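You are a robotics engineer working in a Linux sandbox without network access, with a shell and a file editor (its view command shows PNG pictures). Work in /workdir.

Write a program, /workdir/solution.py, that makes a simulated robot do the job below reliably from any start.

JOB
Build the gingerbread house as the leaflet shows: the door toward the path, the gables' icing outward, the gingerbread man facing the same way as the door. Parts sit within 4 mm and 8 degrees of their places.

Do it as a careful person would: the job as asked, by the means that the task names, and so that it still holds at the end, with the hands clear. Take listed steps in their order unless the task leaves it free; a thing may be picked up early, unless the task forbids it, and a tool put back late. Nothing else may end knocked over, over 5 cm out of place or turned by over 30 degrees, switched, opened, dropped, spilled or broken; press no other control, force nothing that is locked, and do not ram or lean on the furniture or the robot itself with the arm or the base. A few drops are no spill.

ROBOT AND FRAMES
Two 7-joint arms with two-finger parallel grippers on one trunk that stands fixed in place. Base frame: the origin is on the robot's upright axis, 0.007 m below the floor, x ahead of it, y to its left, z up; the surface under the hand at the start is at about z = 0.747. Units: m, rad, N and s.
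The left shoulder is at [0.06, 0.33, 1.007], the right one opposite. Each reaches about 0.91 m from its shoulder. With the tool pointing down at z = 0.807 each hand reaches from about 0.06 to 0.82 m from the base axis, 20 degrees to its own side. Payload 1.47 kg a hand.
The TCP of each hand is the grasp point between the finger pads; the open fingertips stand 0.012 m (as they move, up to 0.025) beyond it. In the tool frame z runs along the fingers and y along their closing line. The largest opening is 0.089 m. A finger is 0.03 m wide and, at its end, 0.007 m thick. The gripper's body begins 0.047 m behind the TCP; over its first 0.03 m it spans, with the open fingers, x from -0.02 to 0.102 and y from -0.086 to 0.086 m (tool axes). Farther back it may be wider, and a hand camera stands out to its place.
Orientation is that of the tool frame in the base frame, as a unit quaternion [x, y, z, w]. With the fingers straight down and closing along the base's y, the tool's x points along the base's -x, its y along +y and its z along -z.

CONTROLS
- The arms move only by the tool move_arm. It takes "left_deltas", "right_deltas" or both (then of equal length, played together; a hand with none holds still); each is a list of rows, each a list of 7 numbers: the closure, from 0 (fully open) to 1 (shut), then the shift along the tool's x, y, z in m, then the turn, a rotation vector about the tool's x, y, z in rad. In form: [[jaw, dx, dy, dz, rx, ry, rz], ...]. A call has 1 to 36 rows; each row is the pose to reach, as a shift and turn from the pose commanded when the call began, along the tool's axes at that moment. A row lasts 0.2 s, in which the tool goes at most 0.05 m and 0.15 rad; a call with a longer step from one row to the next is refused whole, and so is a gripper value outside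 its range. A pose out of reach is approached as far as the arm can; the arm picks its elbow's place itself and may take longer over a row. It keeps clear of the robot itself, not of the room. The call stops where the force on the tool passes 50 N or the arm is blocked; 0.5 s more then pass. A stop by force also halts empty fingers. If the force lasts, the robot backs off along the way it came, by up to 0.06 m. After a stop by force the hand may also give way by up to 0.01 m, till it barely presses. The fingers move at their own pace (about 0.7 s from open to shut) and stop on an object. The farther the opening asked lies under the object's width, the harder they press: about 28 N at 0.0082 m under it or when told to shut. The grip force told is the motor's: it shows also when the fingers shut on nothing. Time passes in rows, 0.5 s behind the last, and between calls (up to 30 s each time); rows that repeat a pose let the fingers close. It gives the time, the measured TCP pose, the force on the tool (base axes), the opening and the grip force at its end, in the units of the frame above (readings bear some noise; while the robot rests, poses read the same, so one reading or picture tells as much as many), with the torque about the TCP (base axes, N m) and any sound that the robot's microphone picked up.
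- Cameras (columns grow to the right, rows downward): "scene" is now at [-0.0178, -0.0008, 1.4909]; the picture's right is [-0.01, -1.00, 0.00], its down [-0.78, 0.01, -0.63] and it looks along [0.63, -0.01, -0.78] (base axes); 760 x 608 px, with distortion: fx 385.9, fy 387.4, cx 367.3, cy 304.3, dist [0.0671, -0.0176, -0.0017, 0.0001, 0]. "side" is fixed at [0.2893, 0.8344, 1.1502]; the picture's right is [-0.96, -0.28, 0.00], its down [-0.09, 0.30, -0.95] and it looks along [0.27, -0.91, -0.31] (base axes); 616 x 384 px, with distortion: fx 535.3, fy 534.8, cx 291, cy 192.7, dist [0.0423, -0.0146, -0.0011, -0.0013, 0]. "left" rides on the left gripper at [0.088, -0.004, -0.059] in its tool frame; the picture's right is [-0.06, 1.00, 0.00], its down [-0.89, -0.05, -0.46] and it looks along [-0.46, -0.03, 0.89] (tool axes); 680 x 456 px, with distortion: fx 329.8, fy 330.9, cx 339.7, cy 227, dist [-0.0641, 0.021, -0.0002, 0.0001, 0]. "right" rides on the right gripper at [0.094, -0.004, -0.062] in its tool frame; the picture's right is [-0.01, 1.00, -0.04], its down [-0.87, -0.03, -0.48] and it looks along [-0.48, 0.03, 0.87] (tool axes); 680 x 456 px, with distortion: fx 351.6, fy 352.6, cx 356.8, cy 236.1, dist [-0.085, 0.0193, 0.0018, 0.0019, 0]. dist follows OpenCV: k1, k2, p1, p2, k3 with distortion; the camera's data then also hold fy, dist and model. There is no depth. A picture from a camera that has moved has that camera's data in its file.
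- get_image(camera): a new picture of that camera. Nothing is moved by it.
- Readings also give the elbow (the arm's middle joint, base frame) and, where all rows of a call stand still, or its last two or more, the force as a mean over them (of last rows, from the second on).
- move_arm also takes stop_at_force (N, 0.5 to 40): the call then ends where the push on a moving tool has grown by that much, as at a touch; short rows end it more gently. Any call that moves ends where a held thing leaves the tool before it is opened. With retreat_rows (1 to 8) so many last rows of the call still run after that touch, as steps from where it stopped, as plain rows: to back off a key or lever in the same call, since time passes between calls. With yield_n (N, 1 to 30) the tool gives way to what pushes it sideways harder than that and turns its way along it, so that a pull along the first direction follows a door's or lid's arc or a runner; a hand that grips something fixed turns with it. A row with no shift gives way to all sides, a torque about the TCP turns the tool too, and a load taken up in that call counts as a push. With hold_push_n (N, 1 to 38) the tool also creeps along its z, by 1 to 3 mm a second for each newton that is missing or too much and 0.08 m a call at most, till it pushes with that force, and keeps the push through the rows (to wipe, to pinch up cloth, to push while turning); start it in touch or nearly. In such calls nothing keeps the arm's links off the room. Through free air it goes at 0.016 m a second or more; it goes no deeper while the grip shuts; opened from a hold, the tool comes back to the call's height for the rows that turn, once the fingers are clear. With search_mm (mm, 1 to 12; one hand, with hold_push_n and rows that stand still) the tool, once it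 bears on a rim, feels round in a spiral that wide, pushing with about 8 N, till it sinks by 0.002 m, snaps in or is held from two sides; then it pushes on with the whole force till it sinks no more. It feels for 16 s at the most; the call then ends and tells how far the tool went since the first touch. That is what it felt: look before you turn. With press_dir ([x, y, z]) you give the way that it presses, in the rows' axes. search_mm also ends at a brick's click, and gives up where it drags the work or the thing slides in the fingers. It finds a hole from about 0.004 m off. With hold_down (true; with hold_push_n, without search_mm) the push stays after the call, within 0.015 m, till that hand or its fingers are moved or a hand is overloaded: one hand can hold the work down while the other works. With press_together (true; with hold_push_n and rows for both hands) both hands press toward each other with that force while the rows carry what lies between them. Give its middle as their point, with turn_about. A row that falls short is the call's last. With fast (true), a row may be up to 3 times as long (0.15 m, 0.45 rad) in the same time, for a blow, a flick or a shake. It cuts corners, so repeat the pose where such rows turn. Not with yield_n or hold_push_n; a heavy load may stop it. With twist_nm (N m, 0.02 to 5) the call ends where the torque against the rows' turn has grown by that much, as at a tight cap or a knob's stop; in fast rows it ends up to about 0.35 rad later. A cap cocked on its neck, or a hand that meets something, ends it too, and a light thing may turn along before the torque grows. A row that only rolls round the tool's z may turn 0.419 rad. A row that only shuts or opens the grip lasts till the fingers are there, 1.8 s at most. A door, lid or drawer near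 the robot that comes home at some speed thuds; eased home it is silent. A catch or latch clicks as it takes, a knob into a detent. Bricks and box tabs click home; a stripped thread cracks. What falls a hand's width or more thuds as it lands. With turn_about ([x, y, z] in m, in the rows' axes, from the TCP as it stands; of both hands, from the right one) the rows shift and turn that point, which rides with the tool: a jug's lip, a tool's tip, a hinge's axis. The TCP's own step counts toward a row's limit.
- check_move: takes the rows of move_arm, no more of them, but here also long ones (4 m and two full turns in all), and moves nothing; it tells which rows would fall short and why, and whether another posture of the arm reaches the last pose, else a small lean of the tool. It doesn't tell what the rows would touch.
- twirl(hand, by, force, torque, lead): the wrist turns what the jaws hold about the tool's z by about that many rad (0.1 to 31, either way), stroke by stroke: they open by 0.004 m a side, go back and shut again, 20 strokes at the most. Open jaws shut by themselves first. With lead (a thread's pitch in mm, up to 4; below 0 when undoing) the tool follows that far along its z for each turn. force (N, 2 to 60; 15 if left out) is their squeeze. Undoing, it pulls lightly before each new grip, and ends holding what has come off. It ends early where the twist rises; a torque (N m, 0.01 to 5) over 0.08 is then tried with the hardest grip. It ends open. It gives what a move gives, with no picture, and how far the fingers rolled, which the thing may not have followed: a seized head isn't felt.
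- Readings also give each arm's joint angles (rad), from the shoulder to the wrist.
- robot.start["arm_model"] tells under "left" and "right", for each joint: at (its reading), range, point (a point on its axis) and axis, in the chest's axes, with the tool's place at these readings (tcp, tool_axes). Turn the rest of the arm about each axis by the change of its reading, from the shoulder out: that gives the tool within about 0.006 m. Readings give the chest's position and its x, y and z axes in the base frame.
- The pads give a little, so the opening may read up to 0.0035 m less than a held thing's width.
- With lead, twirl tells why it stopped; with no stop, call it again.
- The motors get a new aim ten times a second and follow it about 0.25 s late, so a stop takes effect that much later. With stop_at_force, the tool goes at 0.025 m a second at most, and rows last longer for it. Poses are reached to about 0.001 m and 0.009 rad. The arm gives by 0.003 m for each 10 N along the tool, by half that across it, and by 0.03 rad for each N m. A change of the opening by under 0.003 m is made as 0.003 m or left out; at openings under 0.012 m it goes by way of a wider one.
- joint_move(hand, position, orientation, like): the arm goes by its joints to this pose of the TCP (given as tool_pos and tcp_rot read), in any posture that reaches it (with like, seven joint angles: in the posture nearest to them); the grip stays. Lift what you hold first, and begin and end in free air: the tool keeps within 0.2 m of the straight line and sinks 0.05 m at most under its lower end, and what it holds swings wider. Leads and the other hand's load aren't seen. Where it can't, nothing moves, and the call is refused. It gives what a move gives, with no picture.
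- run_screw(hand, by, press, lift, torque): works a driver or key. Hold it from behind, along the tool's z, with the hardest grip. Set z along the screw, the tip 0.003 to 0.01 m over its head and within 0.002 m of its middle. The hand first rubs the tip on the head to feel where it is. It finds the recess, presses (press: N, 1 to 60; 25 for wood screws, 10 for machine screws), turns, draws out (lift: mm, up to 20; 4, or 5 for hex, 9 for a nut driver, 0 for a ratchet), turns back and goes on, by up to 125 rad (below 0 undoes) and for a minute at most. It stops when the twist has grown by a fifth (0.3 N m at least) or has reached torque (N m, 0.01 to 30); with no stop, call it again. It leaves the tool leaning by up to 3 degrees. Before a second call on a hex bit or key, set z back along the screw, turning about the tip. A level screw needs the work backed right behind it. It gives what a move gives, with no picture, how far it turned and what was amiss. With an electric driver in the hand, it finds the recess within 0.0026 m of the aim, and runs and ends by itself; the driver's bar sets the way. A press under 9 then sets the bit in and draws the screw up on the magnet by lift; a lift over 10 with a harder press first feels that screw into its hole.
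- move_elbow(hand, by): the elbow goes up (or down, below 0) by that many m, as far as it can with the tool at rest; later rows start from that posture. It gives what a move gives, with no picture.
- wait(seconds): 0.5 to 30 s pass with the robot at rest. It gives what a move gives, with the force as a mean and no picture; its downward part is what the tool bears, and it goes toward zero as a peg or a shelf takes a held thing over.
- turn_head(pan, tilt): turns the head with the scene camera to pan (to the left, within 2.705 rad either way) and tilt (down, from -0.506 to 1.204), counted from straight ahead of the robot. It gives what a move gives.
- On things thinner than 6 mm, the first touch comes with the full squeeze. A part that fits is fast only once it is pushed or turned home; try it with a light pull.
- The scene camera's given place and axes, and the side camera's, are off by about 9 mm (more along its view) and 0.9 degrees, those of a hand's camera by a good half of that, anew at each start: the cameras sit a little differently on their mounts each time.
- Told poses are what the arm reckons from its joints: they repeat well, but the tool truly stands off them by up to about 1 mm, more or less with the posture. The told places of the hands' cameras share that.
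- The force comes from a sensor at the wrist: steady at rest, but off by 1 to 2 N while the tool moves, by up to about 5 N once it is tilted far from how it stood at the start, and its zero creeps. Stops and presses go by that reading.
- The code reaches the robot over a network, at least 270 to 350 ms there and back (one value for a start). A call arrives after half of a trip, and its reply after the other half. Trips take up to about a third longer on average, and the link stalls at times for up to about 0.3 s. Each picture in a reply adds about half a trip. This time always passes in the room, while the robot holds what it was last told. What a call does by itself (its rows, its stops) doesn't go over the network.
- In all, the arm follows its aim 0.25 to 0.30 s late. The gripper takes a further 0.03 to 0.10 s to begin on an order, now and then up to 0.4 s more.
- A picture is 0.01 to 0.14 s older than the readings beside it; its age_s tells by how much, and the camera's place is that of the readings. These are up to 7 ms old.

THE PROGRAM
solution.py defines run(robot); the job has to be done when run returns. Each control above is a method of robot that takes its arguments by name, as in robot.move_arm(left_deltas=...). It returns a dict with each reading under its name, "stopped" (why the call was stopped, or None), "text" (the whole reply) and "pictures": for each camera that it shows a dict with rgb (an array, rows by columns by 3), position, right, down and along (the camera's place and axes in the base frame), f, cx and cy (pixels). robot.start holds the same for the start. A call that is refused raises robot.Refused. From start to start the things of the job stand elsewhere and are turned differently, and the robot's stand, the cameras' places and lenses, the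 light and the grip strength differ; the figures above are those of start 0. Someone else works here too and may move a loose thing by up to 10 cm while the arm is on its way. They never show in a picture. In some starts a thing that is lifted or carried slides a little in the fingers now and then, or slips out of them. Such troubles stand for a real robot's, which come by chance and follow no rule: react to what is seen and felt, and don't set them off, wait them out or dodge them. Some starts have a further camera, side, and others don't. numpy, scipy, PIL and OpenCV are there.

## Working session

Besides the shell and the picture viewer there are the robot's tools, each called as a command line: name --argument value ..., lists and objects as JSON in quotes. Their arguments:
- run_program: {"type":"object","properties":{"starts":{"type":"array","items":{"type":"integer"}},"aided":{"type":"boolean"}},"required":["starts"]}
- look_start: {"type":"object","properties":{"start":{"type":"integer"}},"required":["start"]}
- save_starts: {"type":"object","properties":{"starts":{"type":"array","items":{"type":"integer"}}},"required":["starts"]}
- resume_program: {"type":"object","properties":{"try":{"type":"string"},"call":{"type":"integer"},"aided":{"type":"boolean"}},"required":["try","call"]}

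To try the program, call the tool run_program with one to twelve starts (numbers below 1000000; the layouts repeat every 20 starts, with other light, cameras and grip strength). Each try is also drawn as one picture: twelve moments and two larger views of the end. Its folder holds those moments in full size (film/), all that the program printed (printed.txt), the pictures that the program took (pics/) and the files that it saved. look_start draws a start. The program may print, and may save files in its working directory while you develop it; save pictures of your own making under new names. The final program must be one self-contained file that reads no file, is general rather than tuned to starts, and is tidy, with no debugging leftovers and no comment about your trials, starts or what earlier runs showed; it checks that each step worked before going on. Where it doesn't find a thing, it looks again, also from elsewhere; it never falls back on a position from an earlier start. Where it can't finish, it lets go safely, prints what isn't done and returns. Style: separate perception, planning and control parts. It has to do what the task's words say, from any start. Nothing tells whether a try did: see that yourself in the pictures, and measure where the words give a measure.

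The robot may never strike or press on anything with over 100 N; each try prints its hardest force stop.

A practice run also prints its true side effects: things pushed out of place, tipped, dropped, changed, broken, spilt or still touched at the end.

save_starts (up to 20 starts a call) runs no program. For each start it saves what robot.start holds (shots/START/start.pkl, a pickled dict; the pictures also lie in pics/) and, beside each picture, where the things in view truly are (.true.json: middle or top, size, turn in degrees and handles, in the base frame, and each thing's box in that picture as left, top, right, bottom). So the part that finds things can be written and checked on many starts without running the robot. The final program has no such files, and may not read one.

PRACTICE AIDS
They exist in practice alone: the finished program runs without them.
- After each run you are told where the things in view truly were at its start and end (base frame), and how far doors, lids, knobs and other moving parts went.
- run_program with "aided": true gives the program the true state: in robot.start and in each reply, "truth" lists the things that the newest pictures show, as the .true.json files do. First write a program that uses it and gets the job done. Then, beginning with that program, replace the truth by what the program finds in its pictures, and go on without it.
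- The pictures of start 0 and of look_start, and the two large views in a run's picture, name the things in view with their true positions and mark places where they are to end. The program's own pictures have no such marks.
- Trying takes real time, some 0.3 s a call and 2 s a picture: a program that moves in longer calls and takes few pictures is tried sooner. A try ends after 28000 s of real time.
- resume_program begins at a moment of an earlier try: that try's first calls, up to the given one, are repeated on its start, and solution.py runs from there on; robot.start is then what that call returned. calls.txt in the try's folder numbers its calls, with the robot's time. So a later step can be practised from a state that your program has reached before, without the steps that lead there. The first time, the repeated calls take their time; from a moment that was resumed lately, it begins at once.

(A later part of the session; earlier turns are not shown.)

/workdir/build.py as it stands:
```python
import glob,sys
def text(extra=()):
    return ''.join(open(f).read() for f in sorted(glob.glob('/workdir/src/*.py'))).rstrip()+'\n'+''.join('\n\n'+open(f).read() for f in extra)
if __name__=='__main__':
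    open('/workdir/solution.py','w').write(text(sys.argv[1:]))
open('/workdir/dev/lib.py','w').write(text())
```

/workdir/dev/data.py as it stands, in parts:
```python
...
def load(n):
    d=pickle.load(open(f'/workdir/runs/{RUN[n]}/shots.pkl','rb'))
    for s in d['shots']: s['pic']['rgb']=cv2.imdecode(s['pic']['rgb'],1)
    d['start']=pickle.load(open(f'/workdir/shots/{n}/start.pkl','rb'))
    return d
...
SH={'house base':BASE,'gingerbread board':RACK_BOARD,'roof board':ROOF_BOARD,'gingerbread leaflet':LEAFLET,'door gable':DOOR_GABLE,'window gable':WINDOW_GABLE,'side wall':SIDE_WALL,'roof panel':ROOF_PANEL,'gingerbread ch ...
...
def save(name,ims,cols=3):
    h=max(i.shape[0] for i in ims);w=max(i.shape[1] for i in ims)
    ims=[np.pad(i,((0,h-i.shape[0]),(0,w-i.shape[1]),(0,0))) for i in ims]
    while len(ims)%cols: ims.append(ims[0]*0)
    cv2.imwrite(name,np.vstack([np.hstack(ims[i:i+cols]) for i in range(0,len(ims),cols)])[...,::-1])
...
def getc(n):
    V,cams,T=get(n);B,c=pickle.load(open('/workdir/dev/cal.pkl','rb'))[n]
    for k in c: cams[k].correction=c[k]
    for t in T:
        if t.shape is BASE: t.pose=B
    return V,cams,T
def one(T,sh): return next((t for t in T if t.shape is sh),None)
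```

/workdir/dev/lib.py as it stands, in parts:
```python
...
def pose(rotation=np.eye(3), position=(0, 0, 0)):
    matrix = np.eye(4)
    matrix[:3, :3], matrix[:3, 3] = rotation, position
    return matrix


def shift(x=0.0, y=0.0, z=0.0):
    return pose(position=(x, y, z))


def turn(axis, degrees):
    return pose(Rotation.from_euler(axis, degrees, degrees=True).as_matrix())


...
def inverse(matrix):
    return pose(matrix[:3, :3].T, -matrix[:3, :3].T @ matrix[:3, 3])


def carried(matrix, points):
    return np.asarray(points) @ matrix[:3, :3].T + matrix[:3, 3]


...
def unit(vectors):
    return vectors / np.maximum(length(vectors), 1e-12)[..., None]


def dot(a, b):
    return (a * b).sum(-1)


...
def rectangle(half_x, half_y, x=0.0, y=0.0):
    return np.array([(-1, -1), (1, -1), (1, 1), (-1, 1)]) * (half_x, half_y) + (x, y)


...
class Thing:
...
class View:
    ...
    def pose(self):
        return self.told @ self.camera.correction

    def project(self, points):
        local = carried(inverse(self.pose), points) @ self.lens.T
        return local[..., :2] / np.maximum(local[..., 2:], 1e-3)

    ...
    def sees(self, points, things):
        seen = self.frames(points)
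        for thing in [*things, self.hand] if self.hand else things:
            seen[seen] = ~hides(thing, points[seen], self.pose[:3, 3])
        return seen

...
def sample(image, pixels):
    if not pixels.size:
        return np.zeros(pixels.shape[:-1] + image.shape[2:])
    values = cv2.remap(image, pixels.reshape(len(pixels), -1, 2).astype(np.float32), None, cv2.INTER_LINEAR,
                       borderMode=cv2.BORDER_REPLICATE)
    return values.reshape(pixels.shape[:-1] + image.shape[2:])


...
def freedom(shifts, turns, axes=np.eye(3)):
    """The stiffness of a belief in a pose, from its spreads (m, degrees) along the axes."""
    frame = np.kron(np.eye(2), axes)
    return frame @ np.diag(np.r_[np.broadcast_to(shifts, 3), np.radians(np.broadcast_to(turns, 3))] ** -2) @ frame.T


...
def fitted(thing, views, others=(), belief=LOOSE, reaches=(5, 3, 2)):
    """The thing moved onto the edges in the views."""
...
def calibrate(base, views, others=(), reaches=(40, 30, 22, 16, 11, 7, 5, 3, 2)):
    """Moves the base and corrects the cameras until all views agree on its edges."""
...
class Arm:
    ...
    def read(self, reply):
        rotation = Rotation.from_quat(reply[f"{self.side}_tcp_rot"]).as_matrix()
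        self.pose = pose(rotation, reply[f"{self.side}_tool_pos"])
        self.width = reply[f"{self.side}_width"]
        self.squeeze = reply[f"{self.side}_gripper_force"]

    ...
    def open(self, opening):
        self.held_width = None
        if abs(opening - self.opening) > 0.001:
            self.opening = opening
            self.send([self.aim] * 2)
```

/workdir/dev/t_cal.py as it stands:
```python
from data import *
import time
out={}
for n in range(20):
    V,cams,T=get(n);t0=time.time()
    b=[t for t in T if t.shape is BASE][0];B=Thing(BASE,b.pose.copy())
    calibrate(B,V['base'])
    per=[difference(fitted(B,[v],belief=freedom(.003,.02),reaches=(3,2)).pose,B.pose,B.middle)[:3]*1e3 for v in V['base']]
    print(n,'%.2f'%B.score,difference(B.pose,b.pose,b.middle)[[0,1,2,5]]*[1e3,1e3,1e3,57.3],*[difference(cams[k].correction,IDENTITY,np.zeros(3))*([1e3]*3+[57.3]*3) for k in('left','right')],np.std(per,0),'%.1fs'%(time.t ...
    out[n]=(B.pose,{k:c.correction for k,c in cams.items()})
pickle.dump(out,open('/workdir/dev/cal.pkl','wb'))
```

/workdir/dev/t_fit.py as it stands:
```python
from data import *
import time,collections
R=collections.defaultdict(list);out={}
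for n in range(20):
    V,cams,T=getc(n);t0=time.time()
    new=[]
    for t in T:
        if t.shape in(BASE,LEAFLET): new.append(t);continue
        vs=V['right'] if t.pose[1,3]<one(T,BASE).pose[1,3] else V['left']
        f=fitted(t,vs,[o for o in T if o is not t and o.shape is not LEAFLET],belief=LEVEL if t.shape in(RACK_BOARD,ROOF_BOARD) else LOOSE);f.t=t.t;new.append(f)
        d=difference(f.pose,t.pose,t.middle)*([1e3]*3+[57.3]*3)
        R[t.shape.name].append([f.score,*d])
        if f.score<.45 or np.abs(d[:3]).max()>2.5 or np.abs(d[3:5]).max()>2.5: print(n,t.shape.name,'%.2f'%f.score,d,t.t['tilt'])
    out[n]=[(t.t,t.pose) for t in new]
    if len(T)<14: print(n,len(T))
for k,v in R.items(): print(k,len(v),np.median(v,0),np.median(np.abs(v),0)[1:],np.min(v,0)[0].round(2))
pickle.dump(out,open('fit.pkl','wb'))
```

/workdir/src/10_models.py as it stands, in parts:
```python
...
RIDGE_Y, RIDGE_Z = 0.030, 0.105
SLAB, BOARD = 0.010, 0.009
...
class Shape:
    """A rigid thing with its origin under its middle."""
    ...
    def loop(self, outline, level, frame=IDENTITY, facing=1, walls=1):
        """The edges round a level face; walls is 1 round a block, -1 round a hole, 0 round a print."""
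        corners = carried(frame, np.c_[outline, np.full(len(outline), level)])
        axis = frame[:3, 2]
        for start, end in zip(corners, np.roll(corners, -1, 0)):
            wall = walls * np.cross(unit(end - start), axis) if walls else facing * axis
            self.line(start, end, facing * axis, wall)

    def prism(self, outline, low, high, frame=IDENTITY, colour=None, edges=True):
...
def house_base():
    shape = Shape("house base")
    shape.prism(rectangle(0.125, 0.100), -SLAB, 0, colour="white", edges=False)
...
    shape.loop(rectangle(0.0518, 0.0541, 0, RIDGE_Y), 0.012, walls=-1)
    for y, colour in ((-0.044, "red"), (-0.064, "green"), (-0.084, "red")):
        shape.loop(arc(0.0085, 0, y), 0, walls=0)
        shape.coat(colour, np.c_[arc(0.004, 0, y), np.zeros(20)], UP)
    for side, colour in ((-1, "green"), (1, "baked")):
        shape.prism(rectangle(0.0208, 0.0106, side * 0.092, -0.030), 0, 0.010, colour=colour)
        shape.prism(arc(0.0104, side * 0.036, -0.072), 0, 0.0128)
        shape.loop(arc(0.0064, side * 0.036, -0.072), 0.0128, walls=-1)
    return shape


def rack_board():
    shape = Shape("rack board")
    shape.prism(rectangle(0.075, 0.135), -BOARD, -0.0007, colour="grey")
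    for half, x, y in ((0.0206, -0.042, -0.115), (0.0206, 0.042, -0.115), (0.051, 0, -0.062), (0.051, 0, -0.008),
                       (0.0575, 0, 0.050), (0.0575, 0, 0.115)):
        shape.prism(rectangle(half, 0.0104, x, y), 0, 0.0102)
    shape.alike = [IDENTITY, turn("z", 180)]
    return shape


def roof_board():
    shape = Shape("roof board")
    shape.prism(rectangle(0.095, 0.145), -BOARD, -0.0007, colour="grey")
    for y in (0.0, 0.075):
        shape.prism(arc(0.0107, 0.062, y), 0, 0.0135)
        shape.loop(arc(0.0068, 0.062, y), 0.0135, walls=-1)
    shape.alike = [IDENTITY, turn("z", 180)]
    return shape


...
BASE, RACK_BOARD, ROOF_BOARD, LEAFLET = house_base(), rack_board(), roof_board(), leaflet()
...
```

```bash
cd /workdir && python3 - <<'E'
p='/workdir/src/10_models.py';s=open(p).read()
s=s.replace("rectangle(0.075, 0.135), -BOARD, 0,","rectangle(0.075, 0.135), -BOARD, -0.0007,").replace("rectangle(0.095, 0.145), -BOARD, 0,","rectangle(0.095, 0.145), -BOARD, -0.0007,")
s=s.replace("shape.loop(rectangle(0.1237, 0.0988), 0, walls=0)","shape.loop(rectangle(0.1239, 0.099), -0.0004, walls=0)")
s=s.replace("shape.loop(rectangle(0.0413, 0.0433, 0, RIDGE_Y), 0.0106)","shape.loop(rectangle(0.0411, 0.0433, 0, RIDGE_Y), 0.0106)").replace("rectangle(0.0522, 0.0542, 0, RIDGE_Y), 0.0125","rectangle(0.0518, 0.0541, 0, RIDGE_Y), 0.012")
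s=s.replace("shape.prism(rectangle(0.056, 0.058, 0, RIDGE_Y), 0, 0.0106, edges=False)","shape.prism(rectangle(0.057, 0.059, 0, RIDGE_Y), 0, 0.0106, edges=False)")
open(p,'w').write(s)
E
python3 build.py dev/collect.py; cd dev; python3 t_cal.py >/dev/null; python3 t_fit.py | tail -10; cat > t_col.py <<'E'
from data import *
import collections
F=pickle.load(open('fit.pkl','rb'))
D=collections.defaultdict(list);heads=[]
for n in range(20):
    V,c,T=getc(n);T=[Thing(SH[t['name']],P) for t,P in F[n] if not t['tilt']]
    T=[t for t in T if t.shape is not LEAFLET]
    heads.append(V['head'][0].rgb[60:400,120:620])
    for v in V['left']+V['right']+V['base']:
        for t in T:
            for col,pa in t.shape.paint.items():
                p=carried(t.pose,pa[:,0]);nr=pa[:,1]@t.pose[:3,:3].T
                ok=dot(nr,unit(v.pose[:3,3]-p))>.35
                ok[ok]=v.sees(p[ok],T)
                if ok.sum()>5:
                    D[(t.shape.name,col)].append(np.median(sample(v.rgb,v.project(p[ok])[:,None])[:,0],0))
        P=np.array([[x,y,one(T,BASE).pose[2,3]-.01] for x in np.arange(.5,.7,.02) for y in np.arange(-.5,.5,.02)]);ok=v.sees(P,T)
        if ok.sum()>5: D[('table','')].append(np.median(sample(v.rgb,v.project(P[ok])[:,None])[:,0],0))
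for k,v in D.items():
    v=np.array(v,float);l=np.log(v+6)
    q=[1,10,50,90,99]
    print(k,len(v),'rg',np.percentile(l[:,0]-l[:,1],q),'gb',np.percentile(l[:,1]-l[:,2],q),'max',np.percentile(v.max(1),q).round())
save('/tmp/a.png',heads,4)
E
python3 t_col.py | tr -s ' '
```

```text
door gable 20 [ 0.56  0.12  0.13 -0.4  -0.02 -0.26 -0.09] [0.29 0.42 0.51 0.13 0.26 0.22] 0.45
window gable 20 [ 0.58  0.16  0.1  -0.44 -0.08 -0.44  0.18] [0.3  0.29 0.58 0.14 0.44 0.32] 0.46
side wall 40 [ 0.65 -0.09 -0.19 -0.37  0.01  0.18  0.03] [0.32 0.47 0.57 0.08 0.31 0.21] 0.53
roof panel 40 [ 0.57 -0.1   0.38 -0.3  -0.37 -0.06  0.14] [0.3  0.59 0.51 0.39 0.31 0.28] 0.27
chimney 20 [ 0.6  -0.21 -0.22 -0.73  0.16 -0.16  0.21] [0.4  0.5  0.99 0.22 0.24 0.35] 0.2
tree 20 [ 0.4   0.33 -0.13 -0.65 -0.1  -0.24  0.25] [0.4  0.39 0.65 0.21 0.31 0.39] 0.33
gingerbread man 20 [ 0.49  0.22 -0.46 -0.43  0.09 -0.14  0.22] [0.44 0.61 0.58 0.14 0.29 0.41] 0.4
peppermint stick 40 [ 0.5  -0.2   0.2  -0.59 -0.22 -0.12 -0.06] [0.34 0.44 0.63 0.22 0.18 0.22] 0.42
roof board 20 [ 0.6  -0.11 -0.16 -0.59  0.    0.    0.18] [0.36 0.56 0.66 0.   0.   0.28] 0.52
rack board 20 [ 0.52  0.04  0.02 -0.92  0.    0.    0.02] [0.33 0.46 0.92 0.   0.   0.23] 0.46
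('house base', 'white') 493 rg [-0.06 -0.02 0.05 0.13 0.18] gb [0.02 0.04 0.1 0.17 0.24] max [154. 178. 205. 239. 254.]
('house base', 'red') 368 rg [0.28 0.58 1.11 1.54 1.73] gb [-0.39 -0.21 0.15 0.81 1.78] max [127. 143. 168. 204. 243.]
('house base', 'green') 408 rg [-0.95 -0.8 -0.59 -0.35 -0.14] gb [0.21 0.4 0.63 0.82 0.97] max [ 70. 85. 113. 140. 164.]
('house base', 'baked') 365 rg [0.14 0.25 0.37 0.51 0.57] gb [0.14 0.23 0.39 0.66 0.88] max [ 64. 79. 109. 136. 158.]
('door gable', 'baked') 340 rg [0.3 0.36 0.46 0.59 0.73] gb [0.23 0.34 0.51 0.84 1.14] max [ 41. 58. 86. 135. 162.]
('window gable', 'baked') 340 rg [0.3 0.37 0.46 0.6 0.78] gb [0.23 0.33 0.53 0.8 1.09] max [ 48. 61. 89. 137. 162.]
('side wall', 'baked') 636 rg [0.27 0.38 0.48 0.62 0.78] gb [0.2 0.31 0.52 0.86 1.26] max [ 30. 44. 88. 152. 176.]
('tree', 'green') 235 rg [-0.53 -0.43 -0.29 -0.12 0.18] gb [0.3 0.47 0.67 0.86 1.09] max [ 21. 26. 35. 89. 105.]
('gingerbread man', 'baked') 222 rg [0.29 0.37 0.52 0.69 0.86] gb [0.19 0.3 0.57 0.92 1.19] max [ 27. 42. 61. 126. 150.]
('rack board', 'grey') 411 rg [-0.08 -0.05 0.02 0.09 0.17] gb [-0.03 0.01 0.07 0.14 0.22] max [ 49. 60. 74. 90. 101.]
('table', '') 514 rg [0.07 0.15 0.25 0.33 0.47] gb [0.12 0.19 0.37 0.58 0.71] max [113. 129. 160. 187. 204.]
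('roof panel', 'baked') 623 rg [0.26 0.35 0.43 0.51 0.61] gb [0.17 0.29 0.47 0.67 1.02] max [ 57. 107. 139. 166. 189.]
('roof panel', 'red') 476 rg [0.77 0.97 1.23 1.48 1.72] gb [-0.39 -0.22 0.32 1.06 1.62] max [ 67. 82. 111. 148. 180.]
('peppermint stick', 'white') 331 rg [0.02 0.1 0.22 0.34 0.69] gb [0.06 0.1 0.19 0.32 0.43] max [ 57. 78. 102. 130. 163.]
('peppermint stick', 'red') 321 rg [0.14 0.41 0.88 1.16 1.34] gb [-0.04 0.09 0.29 0.66 0.94] max [ 54. 60. 75. 99. 122.]
('roof board', 'grey') 363 rg [-0.1 -0.06 0.01 0.08 0.2 ] gb [-0.03 0. 0.06 0.14 0.3 ] max [ 58. 73. 91. 107. 119.]
('chimney', 'white') 127 rg [-0.05 -0.02 0.06 0.14 0.2 ] gb [0.04 0.05 0.12 0.19 0.25] max [105. 158. 222. 254. 255.]
('chimney', 'baked') 127 rg [-0.02 0.08 0.46 0.62 0.71] gb [0.05 0.14 0.5 0.71 1.06] max [ 31. 45. 59. 190. 244.]
```

View /tmp/a.png

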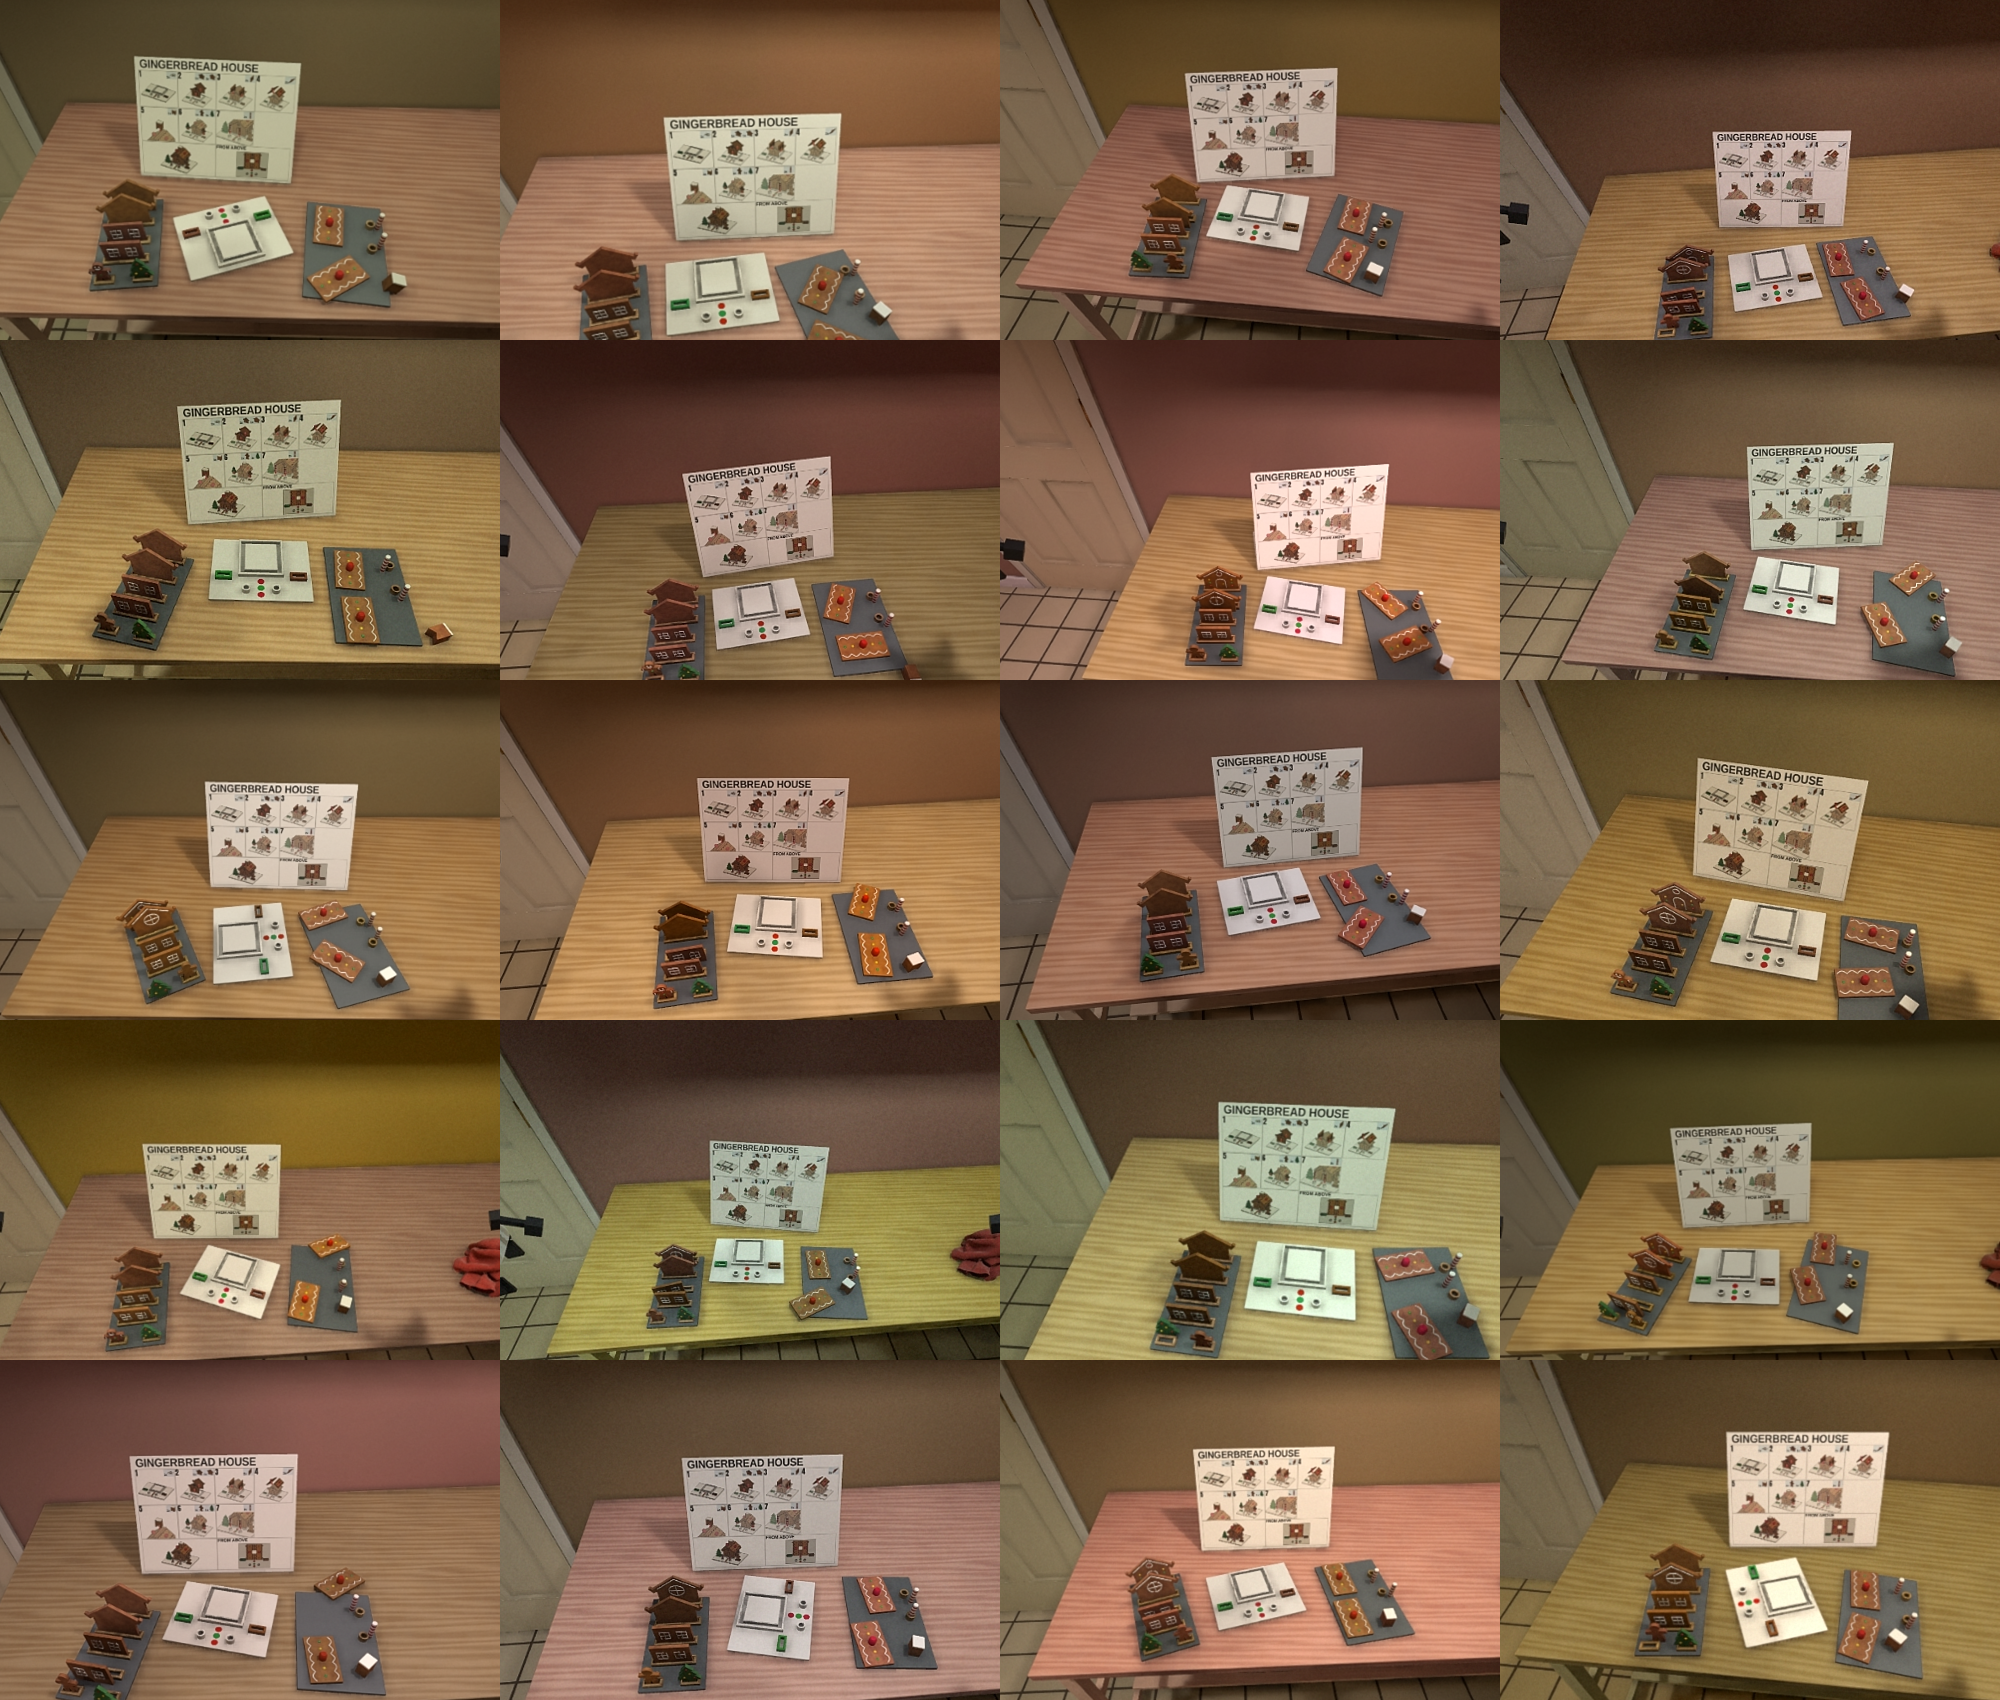

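```bash
cd /workdir/dev && python3 - <<'E'
from data import *
for n in (1,3,5,9,11,14):
    V,c,T=getc(n);L=one(T,LEAFLET);calibrate(Thing(BASE,one(T,BASE).pose),V['base']+V['head'])
    res=[]
    for h in(.28,.297,.31):
        S=Shape('l');S.prism(rectangle(.21,h/2,0,h/2),-.002,0)
        best=max((fitted(Thing(S,L.pose@shift(y=y)@turn('x',a)),V['head']*3+V['base'],belief=freedom(.05,20),reaches=(30,20,12,8,5,3)) for y in(-.0965,-.08) for a in(55,63,71)),key=lambda t:t.score)
        r=inverse(L.pose)@best.pose
        res.append((h,round(best.score,2),(r[:3,3]*1e3).round().tolist(),round(np.degrees(np.arctan2(r[2,1],r[1,1])),1)))
    print(n,res)
print(L.t)
E
```

```text
1 [(0.28, np.float64(0.65), [-1.0, -96.0, 5.0], np.float64(60.4)), (0.297, np.float64(0.72), [-1.0, -97.0, 7.0], np.float64(60.0)), (0.31, np.float64(0.58), [-1.0, -91.0, -3.0], np.float64(70.8))]
3 [(0.28, np.float64(0.68), [-1.0, -97.0, 5.0], np.float64(59.9)), (0.297, np.float64(0.87), [-1.0, -97.0, 6.0], np.float64(59.8)), (0.31, np.float64(0.73), [-1.0, -97.0, 5.0], np.float64(59.9))]
5 [(0.28, np.float64(0.71), [0.0, -97.0, 5.0], np.float64(60.0)), (0.297, np.float64(0.75), [0.0, -97.0, 5.0], np.float64(59.9)), (0.31, np.float64(0.7), [0.0, -97.0, 5.0], np.float64(60.0))]
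9 [(0.28, np.float64(0.57), [1.0, -97.0, 6.0], np.float64(59.8)), (0.297, np.float64(0.51), [0.0, -97.0, 6.0], np.float64(59.9)), (0.31, np.float64(0.64), [1.0, -96.0, 4.0], np.float64(62.6))]
11 [(0.28, np.float64(0.56), [1.0, -96.0, 5.0], np.float64(60.2)), (0.297, np.float64(0.69), [1.0, -97.0, 7.0], np.float64(59.2)), (0.31, np.float64(0.6), [1.0, -96.0, 5.0], np.float64(60.1))]
14 [(0.28, np.float64(0.56), [-2.0, -95.0, 5.0], np.float64(61.4)), (0.297, np.float64(0.62), [-2.0, -98.0, 9.0], np.float64(59.7)), (0.31, np.float64(0.58), [-1.0, -88.0, -4.0], np.float64(69.7))]
{'name': 'gingerbread leaflet', 'centre': [0.745, -0.074, 0.879], 'size': [0.42, 0.193, 0.265], 'yaw': -96.0, 'tilt': 0, 'foot_top_z': [0.746, 1.011], 'box': [-7, 280, 344, 478]}
```

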